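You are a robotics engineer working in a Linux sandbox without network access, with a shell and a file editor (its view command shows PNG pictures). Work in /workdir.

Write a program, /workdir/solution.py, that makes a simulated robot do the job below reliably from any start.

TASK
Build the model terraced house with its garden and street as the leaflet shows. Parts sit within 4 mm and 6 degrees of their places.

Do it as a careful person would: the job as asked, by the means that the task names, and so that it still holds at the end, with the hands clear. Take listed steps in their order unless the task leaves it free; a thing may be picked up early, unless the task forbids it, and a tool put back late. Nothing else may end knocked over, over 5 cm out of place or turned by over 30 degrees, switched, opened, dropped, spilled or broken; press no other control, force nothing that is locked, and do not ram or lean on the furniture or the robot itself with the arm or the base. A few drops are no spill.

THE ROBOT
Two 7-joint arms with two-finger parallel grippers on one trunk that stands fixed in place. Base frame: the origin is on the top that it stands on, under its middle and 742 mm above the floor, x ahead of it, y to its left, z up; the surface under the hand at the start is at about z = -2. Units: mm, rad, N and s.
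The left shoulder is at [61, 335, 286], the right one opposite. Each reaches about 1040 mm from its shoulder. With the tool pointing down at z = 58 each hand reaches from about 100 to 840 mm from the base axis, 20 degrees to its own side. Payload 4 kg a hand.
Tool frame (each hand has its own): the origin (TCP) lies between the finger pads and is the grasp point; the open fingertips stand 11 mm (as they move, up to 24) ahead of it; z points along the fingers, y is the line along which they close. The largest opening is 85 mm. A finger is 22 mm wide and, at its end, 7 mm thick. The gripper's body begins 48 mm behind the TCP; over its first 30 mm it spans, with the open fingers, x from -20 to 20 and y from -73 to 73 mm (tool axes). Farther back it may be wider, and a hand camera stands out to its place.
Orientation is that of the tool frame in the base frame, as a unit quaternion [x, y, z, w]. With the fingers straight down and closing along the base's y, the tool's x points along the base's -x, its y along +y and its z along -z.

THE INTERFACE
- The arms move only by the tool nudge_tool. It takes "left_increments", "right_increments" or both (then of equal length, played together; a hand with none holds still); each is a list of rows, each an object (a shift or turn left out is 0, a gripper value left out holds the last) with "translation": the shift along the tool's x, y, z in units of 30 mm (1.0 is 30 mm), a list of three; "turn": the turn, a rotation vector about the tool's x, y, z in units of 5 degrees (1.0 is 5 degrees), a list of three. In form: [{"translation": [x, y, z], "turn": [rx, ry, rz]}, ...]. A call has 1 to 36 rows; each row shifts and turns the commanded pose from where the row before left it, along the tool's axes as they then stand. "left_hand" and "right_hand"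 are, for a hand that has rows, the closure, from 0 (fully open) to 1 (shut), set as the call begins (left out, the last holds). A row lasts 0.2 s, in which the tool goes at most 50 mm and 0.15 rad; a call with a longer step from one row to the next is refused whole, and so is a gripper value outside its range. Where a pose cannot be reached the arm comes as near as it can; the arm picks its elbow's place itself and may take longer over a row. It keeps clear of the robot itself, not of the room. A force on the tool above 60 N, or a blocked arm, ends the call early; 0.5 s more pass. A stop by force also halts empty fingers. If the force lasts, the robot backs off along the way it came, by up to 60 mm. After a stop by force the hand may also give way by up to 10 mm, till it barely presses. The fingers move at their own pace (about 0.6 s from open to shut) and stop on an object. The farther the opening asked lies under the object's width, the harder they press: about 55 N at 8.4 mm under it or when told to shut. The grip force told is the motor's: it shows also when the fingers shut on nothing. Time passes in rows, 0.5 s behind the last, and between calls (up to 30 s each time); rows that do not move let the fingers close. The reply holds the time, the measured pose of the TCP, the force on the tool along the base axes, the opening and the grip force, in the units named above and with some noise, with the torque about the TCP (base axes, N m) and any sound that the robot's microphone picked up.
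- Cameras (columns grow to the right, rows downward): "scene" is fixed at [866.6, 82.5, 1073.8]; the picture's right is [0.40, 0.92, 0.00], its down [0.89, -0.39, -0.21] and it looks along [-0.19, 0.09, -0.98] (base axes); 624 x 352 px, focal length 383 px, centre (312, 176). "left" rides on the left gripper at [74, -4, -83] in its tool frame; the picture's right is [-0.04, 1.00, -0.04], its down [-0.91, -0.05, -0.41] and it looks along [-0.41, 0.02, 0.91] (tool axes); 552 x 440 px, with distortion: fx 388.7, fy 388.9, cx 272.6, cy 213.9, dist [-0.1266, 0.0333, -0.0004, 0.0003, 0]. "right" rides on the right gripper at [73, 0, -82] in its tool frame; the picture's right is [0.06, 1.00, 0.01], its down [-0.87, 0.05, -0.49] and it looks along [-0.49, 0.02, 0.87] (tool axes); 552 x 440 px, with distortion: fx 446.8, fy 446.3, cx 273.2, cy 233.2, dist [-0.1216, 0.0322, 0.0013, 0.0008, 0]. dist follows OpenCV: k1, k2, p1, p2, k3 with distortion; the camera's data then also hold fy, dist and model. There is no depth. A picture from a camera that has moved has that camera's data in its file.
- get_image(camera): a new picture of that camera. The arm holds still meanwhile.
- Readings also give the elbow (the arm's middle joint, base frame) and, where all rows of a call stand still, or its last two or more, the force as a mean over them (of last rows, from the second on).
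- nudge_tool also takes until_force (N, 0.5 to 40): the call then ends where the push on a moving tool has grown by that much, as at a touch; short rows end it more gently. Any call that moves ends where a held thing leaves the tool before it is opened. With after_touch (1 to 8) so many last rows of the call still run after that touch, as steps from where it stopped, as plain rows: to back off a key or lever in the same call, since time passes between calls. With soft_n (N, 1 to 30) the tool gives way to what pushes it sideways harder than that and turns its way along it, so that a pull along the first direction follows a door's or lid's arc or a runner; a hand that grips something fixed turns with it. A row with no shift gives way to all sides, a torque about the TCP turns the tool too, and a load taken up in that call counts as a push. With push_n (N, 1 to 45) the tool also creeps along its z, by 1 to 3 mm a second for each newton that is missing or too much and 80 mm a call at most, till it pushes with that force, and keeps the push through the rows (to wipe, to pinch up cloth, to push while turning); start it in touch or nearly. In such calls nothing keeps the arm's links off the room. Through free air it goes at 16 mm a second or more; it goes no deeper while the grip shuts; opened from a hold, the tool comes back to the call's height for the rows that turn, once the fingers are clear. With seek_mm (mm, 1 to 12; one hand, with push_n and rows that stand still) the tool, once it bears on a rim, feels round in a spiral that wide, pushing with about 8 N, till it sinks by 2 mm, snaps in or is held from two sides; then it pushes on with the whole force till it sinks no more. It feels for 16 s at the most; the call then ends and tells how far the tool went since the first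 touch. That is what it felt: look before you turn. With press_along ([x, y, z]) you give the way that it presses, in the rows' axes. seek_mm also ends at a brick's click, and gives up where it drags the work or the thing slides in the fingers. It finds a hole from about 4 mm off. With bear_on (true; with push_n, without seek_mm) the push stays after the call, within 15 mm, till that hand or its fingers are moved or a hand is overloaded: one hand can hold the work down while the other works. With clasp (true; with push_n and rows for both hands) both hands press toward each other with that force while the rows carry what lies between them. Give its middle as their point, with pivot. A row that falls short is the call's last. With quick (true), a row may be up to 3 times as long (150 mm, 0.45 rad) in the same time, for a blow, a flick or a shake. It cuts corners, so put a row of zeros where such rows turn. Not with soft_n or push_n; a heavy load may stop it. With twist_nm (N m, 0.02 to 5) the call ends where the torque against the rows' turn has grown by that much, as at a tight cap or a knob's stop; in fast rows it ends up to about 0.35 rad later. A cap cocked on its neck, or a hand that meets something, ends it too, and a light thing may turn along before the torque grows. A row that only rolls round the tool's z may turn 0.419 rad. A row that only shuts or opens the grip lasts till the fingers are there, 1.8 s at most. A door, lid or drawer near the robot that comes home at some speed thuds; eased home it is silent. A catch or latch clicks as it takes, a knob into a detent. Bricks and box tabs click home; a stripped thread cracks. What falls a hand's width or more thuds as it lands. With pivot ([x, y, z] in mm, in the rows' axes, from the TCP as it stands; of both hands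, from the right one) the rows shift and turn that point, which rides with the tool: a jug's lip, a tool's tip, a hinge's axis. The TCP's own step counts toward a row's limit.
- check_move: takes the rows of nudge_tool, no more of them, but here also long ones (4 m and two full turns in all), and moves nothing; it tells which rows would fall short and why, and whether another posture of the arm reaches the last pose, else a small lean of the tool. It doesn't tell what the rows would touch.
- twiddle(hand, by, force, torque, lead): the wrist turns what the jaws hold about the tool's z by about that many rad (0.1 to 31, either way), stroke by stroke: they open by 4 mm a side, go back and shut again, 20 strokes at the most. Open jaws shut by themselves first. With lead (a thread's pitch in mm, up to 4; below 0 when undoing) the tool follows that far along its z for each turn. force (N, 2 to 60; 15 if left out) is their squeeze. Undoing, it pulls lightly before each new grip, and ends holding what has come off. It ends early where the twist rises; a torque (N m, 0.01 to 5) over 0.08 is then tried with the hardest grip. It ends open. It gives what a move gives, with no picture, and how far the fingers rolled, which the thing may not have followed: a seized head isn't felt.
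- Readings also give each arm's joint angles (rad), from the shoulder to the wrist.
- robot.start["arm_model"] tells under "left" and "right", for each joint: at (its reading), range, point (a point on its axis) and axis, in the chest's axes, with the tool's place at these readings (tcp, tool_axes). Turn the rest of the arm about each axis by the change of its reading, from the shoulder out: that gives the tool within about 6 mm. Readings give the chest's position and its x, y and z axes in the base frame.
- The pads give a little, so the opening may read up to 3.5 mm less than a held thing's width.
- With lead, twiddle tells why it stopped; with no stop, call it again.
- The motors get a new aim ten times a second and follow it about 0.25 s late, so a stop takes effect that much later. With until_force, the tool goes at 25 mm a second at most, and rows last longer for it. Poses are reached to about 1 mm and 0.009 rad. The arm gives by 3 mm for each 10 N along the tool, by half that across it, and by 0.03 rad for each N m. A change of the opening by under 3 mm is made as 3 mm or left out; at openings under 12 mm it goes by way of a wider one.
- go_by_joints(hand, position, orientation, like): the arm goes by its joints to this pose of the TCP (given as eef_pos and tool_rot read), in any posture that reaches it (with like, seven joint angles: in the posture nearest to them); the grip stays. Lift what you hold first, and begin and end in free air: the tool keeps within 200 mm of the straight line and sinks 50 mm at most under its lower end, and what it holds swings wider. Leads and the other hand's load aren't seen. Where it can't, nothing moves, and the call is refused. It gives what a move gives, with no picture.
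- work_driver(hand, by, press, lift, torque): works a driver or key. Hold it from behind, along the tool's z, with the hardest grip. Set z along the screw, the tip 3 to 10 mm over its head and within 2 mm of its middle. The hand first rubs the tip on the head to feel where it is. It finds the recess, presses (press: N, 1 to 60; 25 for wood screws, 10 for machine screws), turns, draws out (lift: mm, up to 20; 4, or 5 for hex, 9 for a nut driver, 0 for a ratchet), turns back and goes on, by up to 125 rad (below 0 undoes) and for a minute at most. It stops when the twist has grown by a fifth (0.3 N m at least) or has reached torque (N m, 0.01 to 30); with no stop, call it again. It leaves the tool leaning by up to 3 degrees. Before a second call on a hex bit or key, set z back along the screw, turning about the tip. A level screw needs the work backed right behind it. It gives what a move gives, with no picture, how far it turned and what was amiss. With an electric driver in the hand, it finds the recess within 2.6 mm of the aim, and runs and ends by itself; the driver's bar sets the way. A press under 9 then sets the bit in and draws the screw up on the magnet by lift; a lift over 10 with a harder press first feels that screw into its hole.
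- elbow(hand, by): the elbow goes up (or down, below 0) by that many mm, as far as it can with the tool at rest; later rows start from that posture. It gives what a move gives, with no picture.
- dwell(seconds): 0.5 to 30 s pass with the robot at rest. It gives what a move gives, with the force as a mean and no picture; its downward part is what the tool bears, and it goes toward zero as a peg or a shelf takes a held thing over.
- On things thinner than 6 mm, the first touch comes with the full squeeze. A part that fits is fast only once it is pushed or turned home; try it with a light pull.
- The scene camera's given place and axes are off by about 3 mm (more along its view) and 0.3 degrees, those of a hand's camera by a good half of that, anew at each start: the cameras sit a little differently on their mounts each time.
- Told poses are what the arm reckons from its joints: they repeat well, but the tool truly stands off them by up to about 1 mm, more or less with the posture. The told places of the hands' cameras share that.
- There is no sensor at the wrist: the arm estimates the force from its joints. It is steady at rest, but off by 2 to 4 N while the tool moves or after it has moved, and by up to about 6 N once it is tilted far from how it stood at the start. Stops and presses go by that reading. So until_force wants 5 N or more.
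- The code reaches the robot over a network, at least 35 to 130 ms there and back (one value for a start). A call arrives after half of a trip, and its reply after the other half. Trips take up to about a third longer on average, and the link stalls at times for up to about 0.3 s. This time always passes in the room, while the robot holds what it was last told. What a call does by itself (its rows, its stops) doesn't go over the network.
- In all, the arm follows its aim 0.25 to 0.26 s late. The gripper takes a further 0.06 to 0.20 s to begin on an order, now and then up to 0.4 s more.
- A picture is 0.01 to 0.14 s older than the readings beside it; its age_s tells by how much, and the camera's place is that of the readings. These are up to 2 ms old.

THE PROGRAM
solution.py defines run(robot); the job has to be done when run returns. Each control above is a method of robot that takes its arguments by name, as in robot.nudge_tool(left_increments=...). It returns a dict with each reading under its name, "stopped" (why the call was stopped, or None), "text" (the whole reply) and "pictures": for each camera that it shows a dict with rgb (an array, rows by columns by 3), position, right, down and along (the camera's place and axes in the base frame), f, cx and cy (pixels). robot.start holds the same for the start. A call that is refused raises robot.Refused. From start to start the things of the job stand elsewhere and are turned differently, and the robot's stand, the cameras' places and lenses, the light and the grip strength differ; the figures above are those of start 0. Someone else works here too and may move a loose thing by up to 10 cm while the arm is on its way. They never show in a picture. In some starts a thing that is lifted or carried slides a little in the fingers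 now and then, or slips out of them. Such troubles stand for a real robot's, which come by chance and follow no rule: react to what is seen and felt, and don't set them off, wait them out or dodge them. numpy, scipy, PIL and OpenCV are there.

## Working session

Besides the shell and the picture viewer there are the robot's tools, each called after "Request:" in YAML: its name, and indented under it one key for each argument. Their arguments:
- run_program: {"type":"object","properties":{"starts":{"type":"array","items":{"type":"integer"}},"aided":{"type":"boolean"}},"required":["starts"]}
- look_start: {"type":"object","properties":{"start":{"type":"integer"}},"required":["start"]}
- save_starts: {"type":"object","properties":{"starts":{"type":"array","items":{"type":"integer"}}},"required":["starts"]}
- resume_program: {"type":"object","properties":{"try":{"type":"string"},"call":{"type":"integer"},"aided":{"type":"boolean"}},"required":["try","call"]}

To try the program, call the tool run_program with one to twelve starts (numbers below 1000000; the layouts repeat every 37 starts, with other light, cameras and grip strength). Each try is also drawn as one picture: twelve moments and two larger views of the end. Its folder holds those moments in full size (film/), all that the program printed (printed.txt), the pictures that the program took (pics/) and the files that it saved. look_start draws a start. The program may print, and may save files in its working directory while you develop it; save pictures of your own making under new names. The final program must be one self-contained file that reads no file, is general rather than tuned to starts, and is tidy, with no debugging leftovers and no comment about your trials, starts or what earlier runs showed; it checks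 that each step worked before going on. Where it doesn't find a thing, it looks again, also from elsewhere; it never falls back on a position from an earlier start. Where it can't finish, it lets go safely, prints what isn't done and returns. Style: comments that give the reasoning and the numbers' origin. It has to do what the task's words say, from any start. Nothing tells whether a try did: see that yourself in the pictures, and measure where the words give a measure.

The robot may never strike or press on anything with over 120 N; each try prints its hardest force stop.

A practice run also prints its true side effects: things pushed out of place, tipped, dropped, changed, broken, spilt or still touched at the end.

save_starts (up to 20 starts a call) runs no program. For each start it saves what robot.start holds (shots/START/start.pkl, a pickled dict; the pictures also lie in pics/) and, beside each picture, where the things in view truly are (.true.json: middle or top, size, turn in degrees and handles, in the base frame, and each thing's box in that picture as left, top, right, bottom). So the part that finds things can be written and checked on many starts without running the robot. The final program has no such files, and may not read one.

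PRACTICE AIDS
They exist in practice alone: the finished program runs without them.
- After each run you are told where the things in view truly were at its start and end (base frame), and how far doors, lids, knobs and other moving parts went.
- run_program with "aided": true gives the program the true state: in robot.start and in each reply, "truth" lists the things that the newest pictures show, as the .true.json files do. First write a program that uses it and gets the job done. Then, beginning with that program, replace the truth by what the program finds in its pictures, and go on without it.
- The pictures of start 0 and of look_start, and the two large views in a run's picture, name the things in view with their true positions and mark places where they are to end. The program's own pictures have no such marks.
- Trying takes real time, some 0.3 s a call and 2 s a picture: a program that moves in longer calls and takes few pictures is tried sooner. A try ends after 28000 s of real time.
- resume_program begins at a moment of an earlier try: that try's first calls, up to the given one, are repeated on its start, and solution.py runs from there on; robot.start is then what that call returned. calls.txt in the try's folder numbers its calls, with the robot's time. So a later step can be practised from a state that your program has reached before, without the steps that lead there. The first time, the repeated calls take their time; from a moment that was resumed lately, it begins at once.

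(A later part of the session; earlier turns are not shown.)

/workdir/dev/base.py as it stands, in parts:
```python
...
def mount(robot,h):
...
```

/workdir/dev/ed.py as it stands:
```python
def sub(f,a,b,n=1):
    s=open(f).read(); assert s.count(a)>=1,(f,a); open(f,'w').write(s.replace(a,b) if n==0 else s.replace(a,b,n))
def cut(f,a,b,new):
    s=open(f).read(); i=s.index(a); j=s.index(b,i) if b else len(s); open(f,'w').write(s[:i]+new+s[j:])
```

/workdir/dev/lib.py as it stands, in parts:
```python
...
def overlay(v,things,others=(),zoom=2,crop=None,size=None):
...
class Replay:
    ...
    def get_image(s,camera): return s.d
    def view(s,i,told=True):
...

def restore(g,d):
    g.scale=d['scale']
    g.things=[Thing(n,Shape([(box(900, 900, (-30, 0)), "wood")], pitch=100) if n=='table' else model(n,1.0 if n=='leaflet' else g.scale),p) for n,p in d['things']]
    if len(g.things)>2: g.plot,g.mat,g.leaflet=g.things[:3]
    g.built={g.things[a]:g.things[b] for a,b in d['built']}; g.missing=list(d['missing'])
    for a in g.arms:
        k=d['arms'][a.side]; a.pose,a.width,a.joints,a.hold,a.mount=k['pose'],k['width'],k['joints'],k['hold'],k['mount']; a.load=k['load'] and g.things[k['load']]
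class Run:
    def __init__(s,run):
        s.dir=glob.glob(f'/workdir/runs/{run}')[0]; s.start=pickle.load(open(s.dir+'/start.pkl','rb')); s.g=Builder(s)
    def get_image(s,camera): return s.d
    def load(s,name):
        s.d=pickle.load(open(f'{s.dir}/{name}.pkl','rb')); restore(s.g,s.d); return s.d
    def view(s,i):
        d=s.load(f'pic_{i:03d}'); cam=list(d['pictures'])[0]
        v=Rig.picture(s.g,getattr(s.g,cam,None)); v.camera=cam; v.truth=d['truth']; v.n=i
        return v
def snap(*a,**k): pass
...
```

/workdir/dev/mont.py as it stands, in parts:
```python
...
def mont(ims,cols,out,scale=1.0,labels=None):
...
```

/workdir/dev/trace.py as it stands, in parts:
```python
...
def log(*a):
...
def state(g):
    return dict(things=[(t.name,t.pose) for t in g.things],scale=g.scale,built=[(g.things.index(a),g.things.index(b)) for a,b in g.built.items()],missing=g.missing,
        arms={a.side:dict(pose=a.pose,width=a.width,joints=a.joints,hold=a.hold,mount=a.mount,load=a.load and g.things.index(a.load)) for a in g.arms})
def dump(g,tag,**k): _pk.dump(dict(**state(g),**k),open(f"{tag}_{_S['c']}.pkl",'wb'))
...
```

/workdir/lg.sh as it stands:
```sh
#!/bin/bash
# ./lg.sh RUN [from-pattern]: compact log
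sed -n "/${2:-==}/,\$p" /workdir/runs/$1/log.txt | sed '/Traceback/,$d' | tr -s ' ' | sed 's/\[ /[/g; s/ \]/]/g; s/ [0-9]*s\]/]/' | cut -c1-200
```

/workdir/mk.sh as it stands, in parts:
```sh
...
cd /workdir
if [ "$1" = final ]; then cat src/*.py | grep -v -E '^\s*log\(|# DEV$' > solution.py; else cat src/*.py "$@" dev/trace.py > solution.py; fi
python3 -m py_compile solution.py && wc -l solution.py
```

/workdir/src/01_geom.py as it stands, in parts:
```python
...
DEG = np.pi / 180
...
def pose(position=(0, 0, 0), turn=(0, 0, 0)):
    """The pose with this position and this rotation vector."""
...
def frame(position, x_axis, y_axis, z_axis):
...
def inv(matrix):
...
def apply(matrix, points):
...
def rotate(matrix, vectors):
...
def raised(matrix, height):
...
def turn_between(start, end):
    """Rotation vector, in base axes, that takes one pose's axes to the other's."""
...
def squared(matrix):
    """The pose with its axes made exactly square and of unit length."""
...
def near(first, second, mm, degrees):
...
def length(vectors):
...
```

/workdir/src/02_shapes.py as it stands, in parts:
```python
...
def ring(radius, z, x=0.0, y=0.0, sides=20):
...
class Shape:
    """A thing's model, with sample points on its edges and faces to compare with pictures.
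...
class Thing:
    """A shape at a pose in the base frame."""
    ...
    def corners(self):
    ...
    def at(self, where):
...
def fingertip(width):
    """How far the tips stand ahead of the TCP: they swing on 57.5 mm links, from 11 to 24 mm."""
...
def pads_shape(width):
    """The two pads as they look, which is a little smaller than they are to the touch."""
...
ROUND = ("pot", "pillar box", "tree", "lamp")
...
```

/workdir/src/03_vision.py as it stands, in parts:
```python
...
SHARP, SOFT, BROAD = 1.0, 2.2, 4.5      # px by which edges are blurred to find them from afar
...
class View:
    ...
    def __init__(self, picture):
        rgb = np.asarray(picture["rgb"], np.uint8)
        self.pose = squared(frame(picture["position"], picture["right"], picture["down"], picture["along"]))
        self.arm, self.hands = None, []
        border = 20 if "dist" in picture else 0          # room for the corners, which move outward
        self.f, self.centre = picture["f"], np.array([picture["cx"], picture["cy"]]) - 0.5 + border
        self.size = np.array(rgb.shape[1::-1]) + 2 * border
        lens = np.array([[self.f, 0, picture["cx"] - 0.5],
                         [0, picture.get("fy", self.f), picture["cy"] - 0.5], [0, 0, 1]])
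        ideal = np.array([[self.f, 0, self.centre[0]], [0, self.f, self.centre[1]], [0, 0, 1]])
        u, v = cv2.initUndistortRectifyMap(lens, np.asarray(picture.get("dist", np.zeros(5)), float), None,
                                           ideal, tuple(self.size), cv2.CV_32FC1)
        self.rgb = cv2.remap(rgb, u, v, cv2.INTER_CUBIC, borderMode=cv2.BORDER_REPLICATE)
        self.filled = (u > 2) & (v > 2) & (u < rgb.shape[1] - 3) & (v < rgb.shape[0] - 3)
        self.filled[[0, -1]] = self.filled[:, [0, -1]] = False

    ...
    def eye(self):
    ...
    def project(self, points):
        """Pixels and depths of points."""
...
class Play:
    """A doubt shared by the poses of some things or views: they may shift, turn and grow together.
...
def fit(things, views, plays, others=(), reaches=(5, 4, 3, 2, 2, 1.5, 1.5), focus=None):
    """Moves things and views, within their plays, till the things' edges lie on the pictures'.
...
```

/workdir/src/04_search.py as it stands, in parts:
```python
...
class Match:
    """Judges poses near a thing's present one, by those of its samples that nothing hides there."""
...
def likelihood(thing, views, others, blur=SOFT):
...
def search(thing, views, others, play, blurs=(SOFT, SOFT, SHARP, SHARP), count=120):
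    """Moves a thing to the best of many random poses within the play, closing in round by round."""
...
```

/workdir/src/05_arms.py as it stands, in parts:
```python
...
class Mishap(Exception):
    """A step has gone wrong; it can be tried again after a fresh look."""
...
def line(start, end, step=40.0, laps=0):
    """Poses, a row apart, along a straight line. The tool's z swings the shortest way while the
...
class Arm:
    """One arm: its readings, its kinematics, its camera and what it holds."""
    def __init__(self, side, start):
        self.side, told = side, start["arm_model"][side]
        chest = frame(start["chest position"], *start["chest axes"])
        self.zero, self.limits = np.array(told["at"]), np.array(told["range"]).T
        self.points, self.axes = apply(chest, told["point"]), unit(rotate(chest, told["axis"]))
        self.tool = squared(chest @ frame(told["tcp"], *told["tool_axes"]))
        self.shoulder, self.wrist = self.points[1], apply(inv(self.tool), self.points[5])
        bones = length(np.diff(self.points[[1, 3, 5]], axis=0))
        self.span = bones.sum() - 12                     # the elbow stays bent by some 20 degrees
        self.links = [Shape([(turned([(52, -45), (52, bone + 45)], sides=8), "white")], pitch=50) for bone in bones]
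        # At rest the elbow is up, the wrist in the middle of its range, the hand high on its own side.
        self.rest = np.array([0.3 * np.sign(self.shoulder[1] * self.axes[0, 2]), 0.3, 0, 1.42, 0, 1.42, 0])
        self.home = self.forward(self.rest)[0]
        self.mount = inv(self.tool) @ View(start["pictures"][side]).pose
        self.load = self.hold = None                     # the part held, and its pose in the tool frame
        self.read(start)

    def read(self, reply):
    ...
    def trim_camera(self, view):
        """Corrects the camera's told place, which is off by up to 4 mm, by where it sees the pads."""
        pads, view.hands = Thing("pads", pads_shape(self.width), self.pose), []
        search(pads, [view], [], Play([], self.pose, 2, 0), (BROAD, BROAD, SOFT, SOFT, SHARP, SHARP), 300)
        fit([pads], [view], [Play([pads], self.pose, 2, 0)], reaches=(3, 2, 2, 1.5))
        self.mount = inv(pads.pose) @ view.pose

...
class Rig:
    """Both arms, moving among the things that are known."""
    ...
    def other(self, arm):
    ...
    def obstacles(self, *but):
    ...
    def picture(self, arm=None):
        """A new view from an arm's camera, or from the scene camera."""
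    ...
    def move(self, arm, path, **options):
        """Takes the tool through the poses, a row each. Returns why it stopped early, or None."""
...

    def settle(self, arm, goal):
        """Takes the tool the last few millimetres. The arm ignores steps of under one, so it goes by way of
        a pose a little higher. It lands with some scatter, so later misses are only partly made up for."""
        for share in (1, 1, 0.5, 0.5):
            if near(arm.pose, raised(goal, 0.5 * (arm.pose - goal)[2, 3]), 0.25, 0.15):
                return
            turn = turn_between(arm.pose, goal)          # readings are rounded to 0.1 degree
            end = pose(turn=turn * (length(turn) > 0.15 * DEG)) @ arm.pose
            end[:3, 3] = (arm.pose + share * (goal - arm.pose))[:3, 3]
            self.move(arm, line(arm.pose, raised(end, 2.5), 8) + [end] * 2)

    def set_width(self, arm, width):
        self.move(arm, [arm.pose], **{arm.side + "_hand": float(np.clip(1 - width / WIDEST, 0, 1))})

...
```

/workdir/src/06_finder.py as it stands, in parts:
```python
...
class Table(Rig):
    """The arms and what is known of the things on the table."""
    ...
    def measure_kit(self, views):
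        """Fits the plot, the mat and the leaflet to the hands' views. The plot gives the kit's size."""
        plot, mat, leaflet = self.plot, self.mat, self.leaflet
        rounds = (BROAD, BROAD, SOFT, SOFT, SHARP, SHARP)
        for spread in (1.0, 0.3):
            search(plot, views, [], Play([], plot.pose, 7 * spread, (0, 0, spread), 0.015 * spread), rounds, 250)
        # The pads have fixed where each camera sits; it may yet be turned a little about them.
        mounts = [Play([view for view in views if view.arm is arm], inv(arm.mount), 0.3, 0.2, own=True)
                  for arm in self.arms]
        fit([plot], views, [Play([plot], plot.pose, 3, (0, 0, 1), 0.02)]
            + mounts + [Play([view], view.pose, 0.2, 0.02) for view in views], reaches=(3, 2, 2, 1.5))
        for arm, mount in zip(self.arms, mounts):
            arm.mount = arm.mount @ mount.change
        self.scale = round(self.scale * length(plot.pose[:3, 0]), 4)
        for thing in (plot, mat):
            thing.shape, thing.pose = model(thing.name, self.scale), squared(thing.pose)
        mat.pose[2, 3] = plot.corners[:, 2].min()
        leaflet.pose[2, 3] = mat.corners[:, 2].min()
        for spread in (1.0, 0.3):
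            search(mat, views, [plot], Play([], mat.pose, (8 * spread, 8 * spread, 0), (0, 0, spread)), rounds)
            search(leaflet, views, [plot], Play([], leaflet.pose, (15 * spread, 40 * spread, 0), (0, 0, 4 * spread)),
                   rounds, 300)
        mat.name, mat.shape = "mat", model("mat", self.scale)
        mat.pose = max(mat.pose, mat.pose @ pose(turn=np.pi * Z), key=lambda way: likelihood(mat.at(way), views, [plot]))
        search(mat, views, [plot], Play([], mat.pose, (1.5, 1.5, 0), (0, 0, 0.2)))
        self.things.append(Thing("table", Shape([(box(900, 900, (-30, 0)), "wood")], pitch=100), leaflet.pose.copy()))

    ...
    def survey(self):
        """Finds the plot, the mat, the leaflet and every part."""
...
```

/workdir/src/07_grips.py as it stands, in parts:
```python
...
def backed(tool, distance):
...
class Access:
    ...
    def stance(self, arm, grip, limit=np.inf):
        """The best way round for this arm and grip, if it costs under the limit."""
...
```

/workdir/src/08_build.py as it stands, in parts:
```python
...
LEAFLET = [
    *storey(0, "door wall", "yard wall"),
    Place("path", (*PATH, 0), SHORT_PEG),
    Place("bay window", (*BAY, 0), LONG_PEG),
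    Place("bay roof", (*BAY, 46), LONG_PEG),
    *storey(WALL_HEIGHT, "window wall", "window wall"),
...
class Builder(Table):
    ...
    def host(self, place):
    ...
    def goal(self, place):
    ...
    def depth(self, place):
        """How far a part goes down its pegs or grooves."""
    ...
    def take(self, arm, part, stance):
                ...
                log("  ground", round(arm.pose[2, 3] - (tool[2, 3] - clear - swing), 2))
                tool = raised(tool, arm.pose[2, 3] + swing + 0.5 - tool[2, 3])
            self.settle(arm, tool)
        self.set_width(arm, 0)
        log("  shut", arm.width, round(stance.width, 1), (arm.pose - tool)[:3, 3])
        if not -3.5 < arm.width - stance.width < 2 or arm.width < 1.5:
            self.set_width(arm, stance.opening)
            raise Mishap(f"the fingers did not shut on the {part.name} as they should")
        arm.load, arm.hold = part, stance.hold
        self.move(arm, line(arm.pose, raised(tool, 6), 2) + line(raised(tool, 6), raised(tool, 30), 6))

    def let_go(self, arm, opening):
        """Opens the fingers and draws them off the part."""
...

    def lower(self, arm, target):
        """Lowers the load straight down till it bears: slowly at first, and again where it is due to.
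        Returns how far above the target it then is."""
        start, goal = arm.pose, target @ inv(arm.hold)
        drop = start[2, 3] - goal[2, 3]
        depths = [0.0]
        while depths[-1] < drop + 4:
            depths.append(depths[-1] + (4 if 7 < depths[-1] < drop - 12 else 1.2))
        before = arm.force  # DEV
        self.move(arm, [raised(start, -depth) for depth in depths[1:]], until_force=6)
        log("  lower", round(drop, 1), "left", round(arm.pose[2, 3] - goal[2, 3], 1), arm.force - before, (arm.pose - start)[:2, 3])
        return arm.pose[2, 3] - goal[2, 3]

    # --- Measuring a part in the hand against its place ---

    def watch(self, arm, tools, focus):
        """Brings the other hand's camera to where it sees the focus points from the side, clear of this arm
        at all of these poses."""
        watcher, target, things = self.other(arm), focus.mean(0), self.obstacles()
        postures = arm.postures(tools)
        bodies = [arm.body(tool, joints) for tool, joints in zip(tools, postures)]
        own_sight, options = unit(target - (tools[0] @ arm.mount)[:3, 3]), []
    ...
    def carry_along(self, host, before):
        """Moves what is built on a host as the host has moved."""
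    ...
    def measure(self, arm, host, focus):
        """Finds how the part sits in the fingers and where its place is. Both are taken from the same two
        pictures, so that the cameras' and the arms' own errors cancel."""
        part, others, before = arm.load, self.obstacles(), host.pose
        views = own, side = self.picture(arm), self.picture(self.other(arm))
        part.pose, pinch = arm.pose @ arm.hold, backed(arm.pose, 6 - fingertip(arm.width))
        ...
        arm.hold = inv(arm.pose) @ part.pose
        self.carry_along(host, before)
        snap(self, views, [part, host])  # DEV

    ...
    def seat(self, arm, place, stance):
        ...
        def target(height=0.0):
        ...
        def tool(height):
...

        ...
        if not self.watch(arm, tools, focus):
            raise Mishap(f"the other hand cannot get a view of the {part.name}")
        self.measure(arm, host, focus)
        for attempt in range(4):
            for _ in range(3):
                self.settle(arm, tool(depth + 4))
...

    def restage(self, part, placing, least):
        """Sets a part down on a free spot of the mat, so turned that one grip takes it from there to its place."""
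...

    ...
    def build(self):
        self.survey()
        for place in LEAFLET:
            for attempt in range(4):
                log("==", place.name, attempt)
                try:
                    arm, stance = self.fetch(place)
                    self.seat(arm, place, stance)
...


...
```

Request:
resume_program:
  try: "012_start40"
  call: 106
  aided: true

```text
start 40: the program ran to its end; ended at 264 s after 97 calls; force stops 0; side effects: model side2 is still touched; picture: runs/013_start40/film.png
truly, at the start (base frame, mm): model house plot middle [565.0, 85.0, 71.0], turned 89.0 degrees; yard wall middle [451.0, -131.0, 34.0], turned -87.0 degrees; front door wall middle [589.0, -126.0, 34.0], turned 92.0 degrees; two window wall middle [671.0, -132.0, 34.0], turned -90.0 degrees; two window wall middle [532.0, -133.0, 34.0], turned -90.0 degrees; plain brick wall middle [586.0, -263.0, 34.0], turned -104.0 degrees; plain brick wall middle [672.0, -274.0, 34.0], turned -90.0 degrees; plain brick wall middle [437.0, -268.0, 34.0], turned -82.0 degrees; plain brick wall middle [520.0, -287.0, 34.0], turned -78.0 degrees; bay window middle [711.0, 147.0, 24.0], turned -68.0 degrees; bay roof middle [696.0, 309.0, 8.0], turned -119.0 degrees; slate roof middle [499.0, 316.0, 44.0], turned 132.0 degrees; chimney stack middle [607.0, 400.0, 14.0], turned -121.0 degrees; chimney pot middle [561.0, -78.0, 11.0], turned 70.0 degrees; chimney pot middle [617.0, 247.0, 11.0], turned -109.0 degrees; tiled path middle [609.0, 480.0, 7.0], turned -15.0 degrees
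truly, at the end (base frame, mm): model house plot middle [565.0, 85.0, 71.0], turned 89.0 degrees; yard wall middle [451.0, -131.0, 34.0], turned -87.0 degrees; front door wall middle [589.0, -126.0, 34.0], turned 92.0 degrees; two window wall middle [671.0, -132.0, 34.0], turned -90.0 degrees; two window wall middle [532.0, -133.0, 34.0], turned -90.0 degrees; plain brick wall middle [586.0, -263.0, 34.0], turned -104.0 degrees; plain brick wall middle [528.0, 156.0, 198.0], turned 179.0 degrees; plain brick wall middle [437.0, -268.0, 34.0], turned -82.0 degrees; plain brick wall middle [520.0, -287.0, 34.0], turned -78.0 degrees; bay window middle [711.0, 147.0, 24.0], turned -68.0 degrees; bay roof middle [696.0, 309.0, 8.0], turned -119.0 degrees; slate roof middle [499.0, 316.0, 44.0], turned 132.0 degrees; chimney stack middle [607.0, 400.0, 14.0], turned -121.0 degrees; chimney pot middle [561.0, -78.0, 11.0], turned 70.0 degrees; chimney pot middle [617.0, 247.0, 11.0], turned -109.0 degrees; tiled path middle [609.0, 480.0, 7.0], turned -15.0 degrees
real 242 cpu 1 sim 264 pics 0
```

```bash
cd /workdir && ls -d runs/013*; cut -d' ' -f3- runs/013*/log.txt | tr -s ' '; python3 -c "
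import pickle,glob; print(list(pickle.load(open(glob.glob('runs/013*/start.pkl')[0],'rb')).keys()))"
```

```text
runs/013_start40
up mean [-0.3 0. 0. 0. 0. 0. ] sd [0. 0. 0. 0. 0. 0.] 
 y [0.]
dither mean [ 0.06 -0.17 -0.01 0. 0. 0. ] sd [0.22 0.18 0.24 0. 0. 0. ] 
 y [-0.2 -0.2 0. -0.4 -0.4 -0.4 -0.2 0. 0.1 0. ]
dither+j mean [-0.18 -0.33 0.17 0. 0. 0. ] sd [0.28 0.19 0.23 0. 0. 0. ] 
 y [-0.5 -0.1 -0.5 -0.7 -0.1 -0.2 -0.5 -0.1 -0.3 -0.3]
dither+j+still mean [-0.02 -0.18 0.03 0. 0. 0. ] sd [0.24 0.33 0.14 0. 0. 0. ] 
 y [-0.5 -0.7 0.2 -0.5 0.3 -0. -0.1 -0.2]
6,-2x3 mean [-0.49 -0.03 -0.15 0. 0. 0. ] sd [0.29 0.18 0.31 0. 0. 0. ] 
 y [-0.2 -0.2 0. -0.1 0.3 -0.2 -0.2 0.2]
6,-1x6 mean [-1.2 0.28 -0.57 0. 0. 0. ] sd [0.28 0.22 0.43 0. 0. 0. ] 
 y [ 0.4 0.4 0.3 0.4 0.5 0.3 0.3 -0.3]
8,-8 mean [-1.71 0.33 -0.29 0.04 -0.07 0. ] sd [0.21 0.3 0.3 0.06 0.06 0. ] 
 y [ 0.5 0.2 0.2 0.1 -0.2 0.7 0.5 0.7]
roll mean [-1.86 0.22 -0.95 -0.11 -0.03 0.31] sd [0.36 0.21 0.44 0.09 0.16 0.11] 
 y [ 0.3 0. 0.5 0.2 0.4 0.4 -0.2 0.1]
down2.5 mean [-1.71 0.31 -0.7 -0.14 -0.27 0.22] sd [0.11 0.23 0.29 0.03 0.05 0. ] 
 y [-0.3 0.2 0.3 0.4 0.2 0.5 0.3 0.6 0.6 0.5 0.4 0.4]
up1.2 mean [-1.68 0.44 -1.02 -0.13 -0.32 0.23] sd [0.09 0.09 0.16 0. 0.04 0.03] 
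 y [0.3 0.6 0.6 0.4 0.5 0.5 0.4 0.5 0.4 0.4 0.5 0.6]
down1.2 mean [-1.63 0.36 -0.89 -0.13 -0.25 0.22] sd [0.09 0.09 0.22 0. 0.04 0. ] 
 y [0.5 0.4 0.4 0.4 0.5 0.2 0.4 0.3 0.4 0.4 0.3 0.5]
['stopped', 'text', 'time_s', 'left_eef_pos', 'left_tool_rot', 'left_ft_force', 'left_mean force', 'left_moment', 'left_width', 'left_grasp_force', 'left_joint angles', 'left_elbow', 'right_eef_pos', 'right_tool_rot', 'right_ft_force', 'right_mean force', 'right_moment', 'right_width', 'right_grasp_force', 'right_joint angles', 'right_elbow', "left joints allow a turn about the tool's z of", 'chest position', 'chest axes', 'truth', 'pictures', 'arm_model']
```

```bash
cd /workdir && cat > /tmp/t.py <<'EOF'
import sys; sys.path.insert(0,'/workdir/dev')
from lib import *
ims=[]
for run,i in (('012_start40',23),('012_start38',47)):
    r=Run(run); v=r.view(i); a=v.arm; p=a.load; p.pose=a.pose@a.hold
    m0=Arm(a.side,r.start).mount; print((a.mount-m0)[:3,3],turn_between(m0,a.mount)/DEG)
    v.hands=[]; pads=Thing('pads',pads_shape(a.width),a.pose)
    im=overlay(v,[p,pads,r.g.plot],zoom=4); c=int(v.project(p.middle)[0][0]*4)
    raw=cv2.resize(v.rgb,None,fx=4,fy=4,interpolation=cv2.INTER_CUBIC)
    ims+=[raw[200:1700,c-170:c+170],im[200:1700,c-170:c+170]]
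mont(ims,4,'/workdir/tmp/a.png',0.9)
EOF
python3 /tmp/t.py
```

```text
[ 2.5  -2.42 -4.62] [-0.15 -0.05  0.05]
[ 0.28 -2.24  3.22] [-0.06 -0.18 -0.07]
```

View /workdir/tmp/a.png

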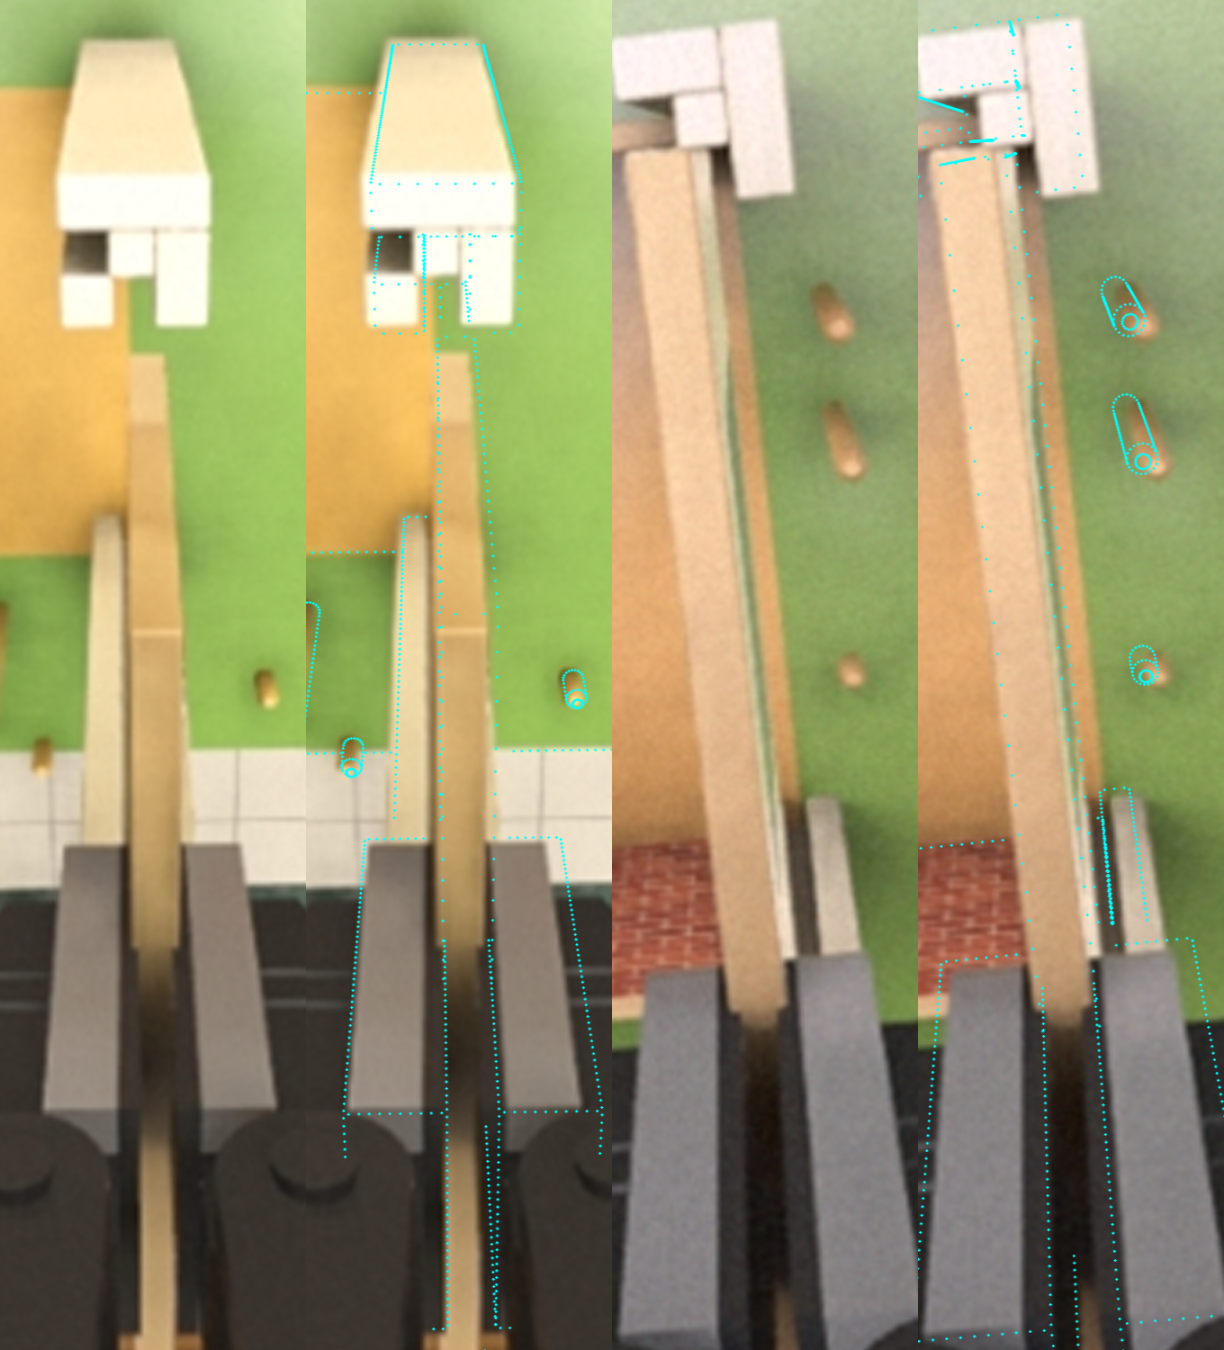

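```bash
cd /workdir && ./lg.sh 012_start38 'door wall 0' | grep measure; python3 dev/sn.py 012_start38 49 59
```

```text
[195] measure 47 part [2.27 1.21 -0.42] [0.1 0.57 -0.75] host [1.59 -0.04 0.71] 0.36 side [0.17 -2.53 -0.82] m [0.42 0.62 0.61 0.39]
[201] measure 49 part [7.21 0.08 3.9] [1.06 0.33 -0.23] host [0.36 -0.08 -0.12] -0.27 side [-1.96 0.17 0.8] m [0.59 0.52 0.61 0.2]
[207] measure 51 part [-7.51 0.24 -3.63] [-1.02 -0.21 -0.06] host [-0.54 -0.05 0.31] 0.31 side [0.18 -2.58 -0.56] m [0.49 0.6 0.62 0.36]
[213] measure 53 part [-0.17 -0.06 0.07] [0.19 0.04 0.08] host [0.23 0.11 0.04] -0.11 side [0.24 -2.7 -0.8] m [0.54 0.61 0.61 0.38]
[223] measure 57 part [-0.27 0.05 0.07] [-0.23 0.02 0.02] host [-0.23 0.11 0.03] -0.01 side [0.1 -2.37 -0.5] m [0.63 0.63 0.62 0.37]
[233] measure 61 part [-0.07 -0. -0.31] [0.04 0.01 0.04] host [0.05 -0.13 -0.05] 0.05 side [0.7 -0.83 0.14] m [0.64 0.65 0.61 0.4]
[243] measure 65 part [0.14 -0.11 0.23] [0.07 -0.05 -0.01] host [0.05 0.13 -0.16] -0.07 side [0.17 -2.53 -0.86] m [0.6 0.62 0.62 0.39]
[249] measure 67 part [0.1 0.01 0.11] [-0.16 -0.04 -0.03] host [-0.07 -0.13 0.09] 0.1 side [0.12 -2.57 -0.58] m [0.61 0.64 0.62 0.37]
```

View /workdir/tmp/a.png

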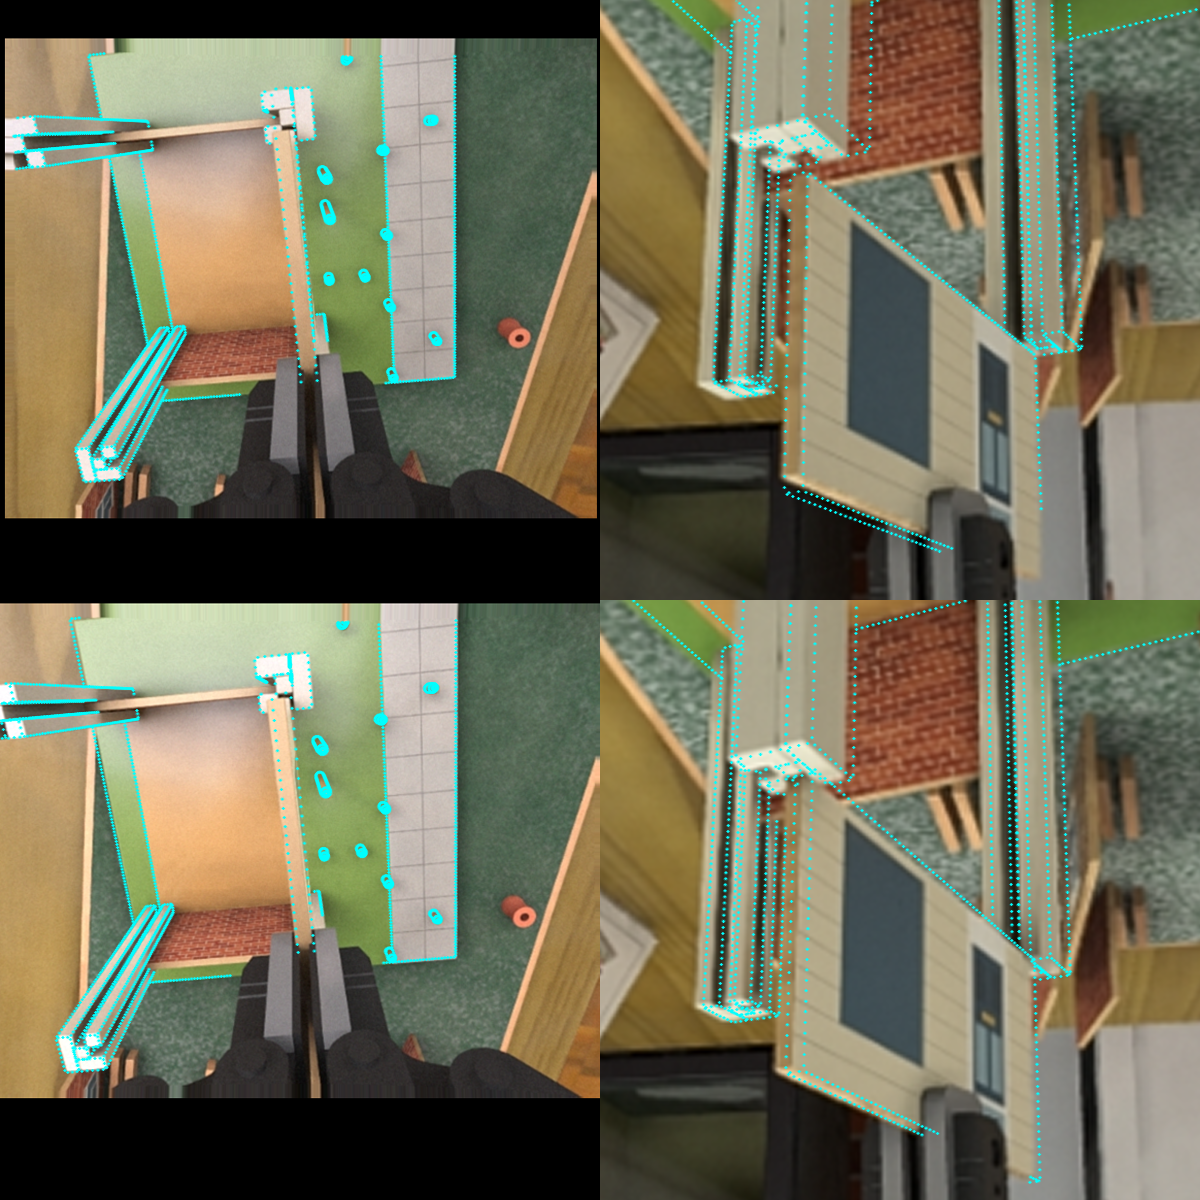

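```bash
cd /workdir && python3 - <<'EOF'
import sys; sys.path.insert(0,'/workdir/dev')
from ed import *
f='src/05_arms.py'
cut(f,"    def settle(self","    def set_width(",'''    def settle(self, arm, goal):
        """Takes the tool to a pose nearby as exactly as it goes. Short steps land best, but the arm ignores
        any under a millimetre, so what is left over is made up by way of a pose a little higher."""
        for _ in range(4):
            if near(arm.pose, raised(goal, 0.4 * (arm.pose - goal)[2, 3]), 0.22, 0.2):
                return
            if near(arm.pose, goal, 1.3, 1):
                self.move(arm, [raised(goal, 1.3 + max((arm.pose - goal)[2, 3], 0))])
            self.move(arm, line(arm.pose, goal, 4))

''')
sub(f,'''        pads, view.hands = Thing("pads", pads_shape(self.width), self.pose), []
''','''        # The told axes are a little off too. At rest the hand faces the other way than at the start, and
        # the mean of the two tellings is better than either.
        self.mount[:3, :3] = (pose(turn=turn_between(self.mount, inv(self.pose) @ view.told) / 2) @ self.mount)[:3, :3]
        pads, view.hands, view.pose = Thing("pads", pads_shape(self.width), self.pose), [], self.pose @ self.mount
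''')
sub(f,"        self.load = self.hold = None                     # the part held, and its pose in the tool frame\n",
"        self.load = None                                 # the part held\n        self.grip = self.hold = None                     # its pose in the tool frame: as planned, as measured\n")
sub('src/03_vision.py','self.pose = squared(frame(picture["position"]','self.pose = self.told = squared(frame(picture["position"]')
sub('src/06_finder.py',"inv(arm.mount), 0.3, 0.2, own=True)","inv(arm.mount), 0, (0.02, 0.02, 0.15), own=True)")
f='src/08_build.py'
sub(f,"arm.load, arm.hold = part, stance.hold","arm.load, arm.grip, arm.hold = part, stance.hold, stance.hold")
cut(f,"        part, others, before = arm.load","        self.carry_along(host, before)\n        snap",'''        part, others, before = arm.load, self.obstacles() + [arm.load], host.pose
        views = own, side = self.picture(arm), self.picture(self.other(arm))
        spot, pinch = pose(focus.mean(0)), backed(arm.pose, 6 - fingertip(arm.width))
        # Flat pads let a part slide and pivot between them, but not shift or tilt toward either.
        wobble = 1.0 if part.name in ROUND else 0.0
        slip = arm.hold @ inv(arm.grip)
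        part.pose = arm.pose @ pose(slip[:3, 3] * (1, wobble, 1), turn_between(np.eye(4), slip) * (wobble, 1, wobble)) @ arm.grip
        was = arm.pose @ arm.grip  # DEV
        search(host, [own], others, Play([], spot, (1.5, 1.5, 0), (0, 0, 0.4)), (BROAD, SOFT, SOFT, SHARP, SHARP), 80)
        seen = host.at(host.pose)                        # the two arms disagree by a few mm
        search(seen, [side], [other for other in others if other is not host], Play([], spot, 2, 0),
               (BROAD, SOFT, SOFT, SHARP, SHARP), 80)
        side.pose = host.pose @ inv(seen.pose) @ side.pose
        search(part, views, others, Play([], pinch, (1.5, 0.3, 4), (wobble, 2, 0)), (BROAD, BROAD, SOFT, SOFT, SHARP, SHARP), 200)
        plays = [Play([part], pinch, (1.5, 0.3, 1.5), (wobble, 1.5, 0)), Play([host], spot, (1.5, 1.5, 0.3), (0, 0, 0.5)),
                 Play([own], pinch, 0.2, 0.03), Play([side], spot, 1.0, 0.1)]
        fit([part, host], views, plays, others, (3, 2, 2, 1.5, 1.5), focus)
        log("  measure", own.n, "part", apply(inv(was), part.pose[:3, 3]), turn_between(np.eye(4), inv(was) @ part.pose) / DEG, "host", (host.pose - before)[:3, 3], round(turn_between(before, host.pose)[2] / DEG, 2), "side", apply(side.pose @ inv(side.arm.pose @ side.arm.mount), spot[:3, 3]) - spot[:3, 3], "m", np.array([likelihood(t, [v], others) for t in (part, host) for v in views]))
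        arm.hold = inv(arm.pose) @ part.pose
''')
sub(f,'''            raise Mishap(f"the other hand cannot get a view''','''            dump(self, "watch", arm=arm.side, tools=tools, focus=focus)  # DEV
            raise Mishap(f"the other hand cannot get a view''')
sub('dev/trace.py','hold=a.hold,mount','hold=a.hold,grip=a.grip,mount')
sub('dev/lib.py',"a.load=k['load'] and","a.grip=k.get('grip',a.hold); a.load=k['load'] and")
EOF
cat > dev/me.py <<'EOF'
# offline re-measure: python3 dev/me.py RUN first idx...
from lib import *
import lib
r=Run(sys.argv[1]); g=r.g; ims=[]; idx=list(map(int,sys.argv[2:]))
grip=r.view(idx[0]).arm.grip
for i in idx:
    s=r.view(i+1); o=r.view(i); a=o.arm; a.grip=grip; V={a:o,g.other(a):s}; g.picture=V.get
    p=a.load; place=LEAFLET[len(g.built)]; host=g.host(place); foot=p.shape.corners[p.shape.corners[:,2]<.1]
    t0=time.time(); g.measure(a,host,apply(raised(g.goal(place),g.depth(place)+2),foot))
    print('   off',apply(inv(g.goal(place)),p.pose[:3,3])-g.depth(place)*Z,((turn_between(g.goal(place),p.pose)[2]/DEG+90)%180-90).round(2),round(time.time()-t0,1))
    ims+=[overlay(v,[p,host],g.things,crop=Thing('c',Shape([(p.shape.corners*(1.25,1,1.2)-(0,0,20),'wood')]),p.pose),size=600) for v in (o,s)]
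mont(ims[-4:],2,'/workdir/tmp/a.png')
EOF
python3 dev/me.py 012_start38 47 49 51 53 55 57 59 67 69 | tr -s ' '; python3 dev/me.py 012_start40 23 25 29 31 33 35 | tr -s ' '
```

```text
 measure 47 part [ 0.39 0.26 -0.97] [ 0. -0.11 -0. ] host [ 1.8 -0.28 0.32] 0.15 side [2.8 0.65 0.52] m [0.55 0.67 0.59 0.5 ]
 off [ 0.15 1.93 15.6 ] -0.28 0.5
 measure 49 part [ 0.73 0.15 -0.4 ] [-0. -0.3 0. ] host [ 0.45 -0.02 -0.09] -0.25 side [3.02 0.8 0.72] m [0.61 0.65 0.59 0.5 ]
 off [-1.1 -0.75 3.87] 0.78 0.5
 measure 51 part [ 6.84 0.35 -0.91] [ 0. -0.41 -0. ] host [-0.32 -0.23 0.04] 0.18 side [2.69 0.6 0.72] m [0.58 0.31 0.61 0.5 ]
 off [-2.35 -1.53 0.14] 0.77 0.5
 measure 53 part [ 0.69 0.23 -0.78] [ 0. -0.44 -0. ] host [ 0.59 0.01 -0.26] -0.24 side [2.98 0.77 0.76] m [0.55 0.64 0.56 0.5 ]
 off [-1.71 -1.18 4.04] 1.29 0.5
 measure 55 part [ 0.68 0.22 -0.55] [ 0. -0.21 -0. ] host [ 0.28 0.23 -0.33] -0.1 side [2.89 1.05 0.74] m [0.56 0.64 0.56 0.5 ]
 off [-1.62 -0.35 -1.19] 1.1 0.5
 measure 57 part [ 0.68 0.25 -0.79] [ 0. -0.42 -0. ] host [ 0.13 -0. -0.23] -0.14 side [2.73 0.9 0.82] m [0.59 0.66 0.57 0.5 ]
 off [-0.75 -0.81 3.97] 1.14 0.5
 measure 59 part [0.71 0.13 0.01] [ 0. -0.18 -0. ] host [ 0.35 -0.12 -0.12] -0.06 side [2.72 0.87 1.02] m [0.6 0.64 0.58 0.51]
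 off [-0.81 -0.18 -1.35] 0.92 0.5
 measure 67 part [ 0.7 0.17 -0.58] [-0. -0.22 -0. ] host [ 0.26 -0.26 -0.08] -0.05 side [2.73 0.68 0.84] m [0.59 0.65 0.59 0.51]
 off [-1.1 -0.81 3.52] 1.0 0.5
 measure 69 part [ 0.69 0.15 -0.36] [-0. -0.12 -0. ] host [ 0.27 0.15 -0.15] -0.09 side [2.65 1. 0.83] m [0.62 0.65 0.59 0.51]
 off [-1.14 -0.3 -1.79] 0.79 0.5
 measure 23 part [ 1.3 -0.51 -0.19] [ 0. -0.04 0. ] host [-1.09 -0.83 -0.09] -0.03 side [-0.47 -1.12 0.86] m [0.53 0.6 0.5 0.43]
 off [-2.22 -0.83 18.1 ] -0.21 0.5
 measure 25 part [ 1.52 -0.54 -0.18] [-0. 0.1 -0. ] host [-0.15 -0.07 -0.05] -0.1 side [-0.49 -1.09 0.77] m [0.48 0.6 0.48 0.43]
 off [0.31 1.19 3.97] -0.65 0.5
 measure 29 part [ 1.23 -0.6 -0.67] [-0. 0.03 0. ] host [-0.15 0.07 -0. ] 0.02 side [-0.85 -1.13 0.44] m [0.58 0.6 0.49 0.43]
 off [1.33 1.36 3.58] -1.05 0.5
 measure 31 part [ 1.42 -0.69 -0.88] [-0. 0.04 0. ] host [ 0.4 -0.19 0.08] 0.05 side [-0.37 -1.07 0.51] m [0.49 0.6 0.49 0.42]
 off [ 0.97 0.37 -2.26] -0.86 0.5
 measure 33 part [ 1.78 -0.6 -0.15] [-0. -0.49 0. ] host [ 0.25 -0.29 0.13] -0.02 side [-0.48 -1.11 0.64] m [0.46 0.63 0.48 0.43]
 off [0.24 0.97 4.31] -1.02 0.5
 measure 35 part [ 1.41 -0.67 -0.82] [0. 0.06 0. ] host [ 0.18 -0.35 0.02] 0.02 side [-0.45 -1.37 0.56] m [0.45 0.6 0.48 0.42]
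 off [ 1.06 0.23 -2.08] -0.95 0.5
```

```bash
cd /workdir && python3 - <<'EOF'
import sys; sys.path.insert(0,'/workdir/dev')
from ed import *
f='src/08_build.py'
sub(f,'''        search(part, views, others, Play([], pinch, (1.5, 0.3, 4), (wobble, 2, 0)), (BROAD, BROAD, SOFT, SOFT, SHARP, SHARP), 200)
''','''        guesses = part.at(part.pose), part.at(raised(arm.pose @ arm.grip, -3))
        part.pose = max(guesses, key=lambda guess: search(
            guess, views, self.obstacles(), Play([], pinch, (1.5, 0.3, 4), (wobble, 2, 0)),
            (BROAD, BROAD, SOFT, SOFT, SHARP, SHARP), 150)).pose
''')
cut(f,"    def lower(self","    # --- Measuring",'''    def lower(self, arm, target):
        """Lowers the load straight down till it bears: slowly at first, and again where it is due to.
        Returns how far above the target it then is."""
        start, goal = arm.pose, target @ inv(arm.hold)
        drop = start[2, 3] - goal[2, 3]
        depths = [0.0]
        while depths[-1] < drop + 4:
            depths.append(depths[-1] + (3.5 if 7 < depths[-1] < drop - 12 else 1.2))
        before = arm.force  # DEV
        for first in range(1, len(depths), 10):          # each call steers back onto the line
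            if self.move(arm, [raised(start, -depth) for depth in depths[first:first + 10]], until_force=6):
                break
            if arm.pose[2, 3] > start[2, 3] - depths[first:first + 10][-1] + 1.5:    # a touch as the call ended
                break
        log("  lower", round(drop, 1), "left", round(arm.pose[2, 3] - goal[2, 3], 1), arm.force - before, (arm.pose - start)[:2, 3])
        return arm.pose[2, 3] - goal[2, 3]

''')
cut(f,"        for attempt in range(4):\n            for _ in range(3):","    def restage",'''        for nudge in np.vstack([np.zeros((2, 3)), ring(0.7, 0, sides=4)[1:], ring(1.3, 0, sides=8)[1:]]):
            aside = pose(rotate(host.pose, nudge))
            for _ in range(3):
                self.settle(arm, aside @ tool(depth + 3))
                self.measure(arm, host, focus)
                off = apply(part.pose, foot) - apply(aside @ target(depth + 3), foot)
                log("  off", off.mean(0), length(off[:, :2]).max().round(2))
                if length(off[:, :2]).max() < 0.8:
                    break
            self.settle(arm, aside @ tool(depth + 3))
            short = self.lower(arm, target())
            while 2 < short < depth - 4:
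                short, before = self.lower(arm, target()), short
                if short > before - 1.5:
                    break
            views = self.picture(arm), self.picture(self.other(arm))
            heights = np.arange(-3, max(short, 0) + 8, 0.5)
            merits = Match(part.at(target(max(short - 3, 0))), views, self.obstacles())(np.array([target(height) for height in heights]))
            log("  short", round(short, 2), heights[merits.argmax()], merits.max().round(2), views[0].n)
            part.pose = target(short)  # DEV
            snap(self, views, [part, host])  # DEV
            if min(short, heights[merits.argmax()]) < 2.5 or part.name == 'roof':
                self.built[self.let_go(arm, stance.opening)], part.pose = host, target()
                return
            self.move(arm, line(arm.pose, raised(arm.pose, depth + 4 - short), 5))
        raise Mishap(f"the {part.name} does not go in")

''')
sub(f,'''        self.survey()
        for place in LEAFLET:
''','''        self.survey()
        for place in LEAFLET[len(self.built):]:
''')
sub(f,'''                log("==", place.name, attempt)
''','''                log("==", place.name, attempt)
                dump(self, "step")  # DEV
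''')
EOF
cat > rs.sh <<'EOF'
#!/bin/bash
# ./rs.sh RUN CALL [dev files]: build a solution that resumes from step_CALL.pkl of that run
cd /workdir; R=$1; C=$2; shift; shift
python3 - <<PY
import base64,re
src=open('dev/lib.py').read(); a=src.index('def restore'); b=src.index('class Run')
blob=base64.b64encode(open('runs/$R/step_$C.pkl','rb').read())
open('tmp/resume.py','w').write('\n'+src[a:b]+f'''
def _survey(self):
    import base64,pickle
    restore(self,pickle.loads(base64.b64decode({blob!r}))); _S['c']+=$C
    for a in self.arms: a.read(self.robot.start)
Table.survey=_survey
_init=Rig.__init__
def _rig(self,robot):
    for c in ('left','right'): robot.start['pictures'][c]=robot.get_image(camera=c)['pictures'][c]
    _pk.dump(robot.start,open('start.pkl','wb'))
    _init(self,robot)
Rig.__init__=_rig
''')
PY
./mk.sh tmp/resume.py "$@"
EOF
chmod +x rs.sh; ./mk.sh dev/portrait.py
```

```text
1885 solution.py
```

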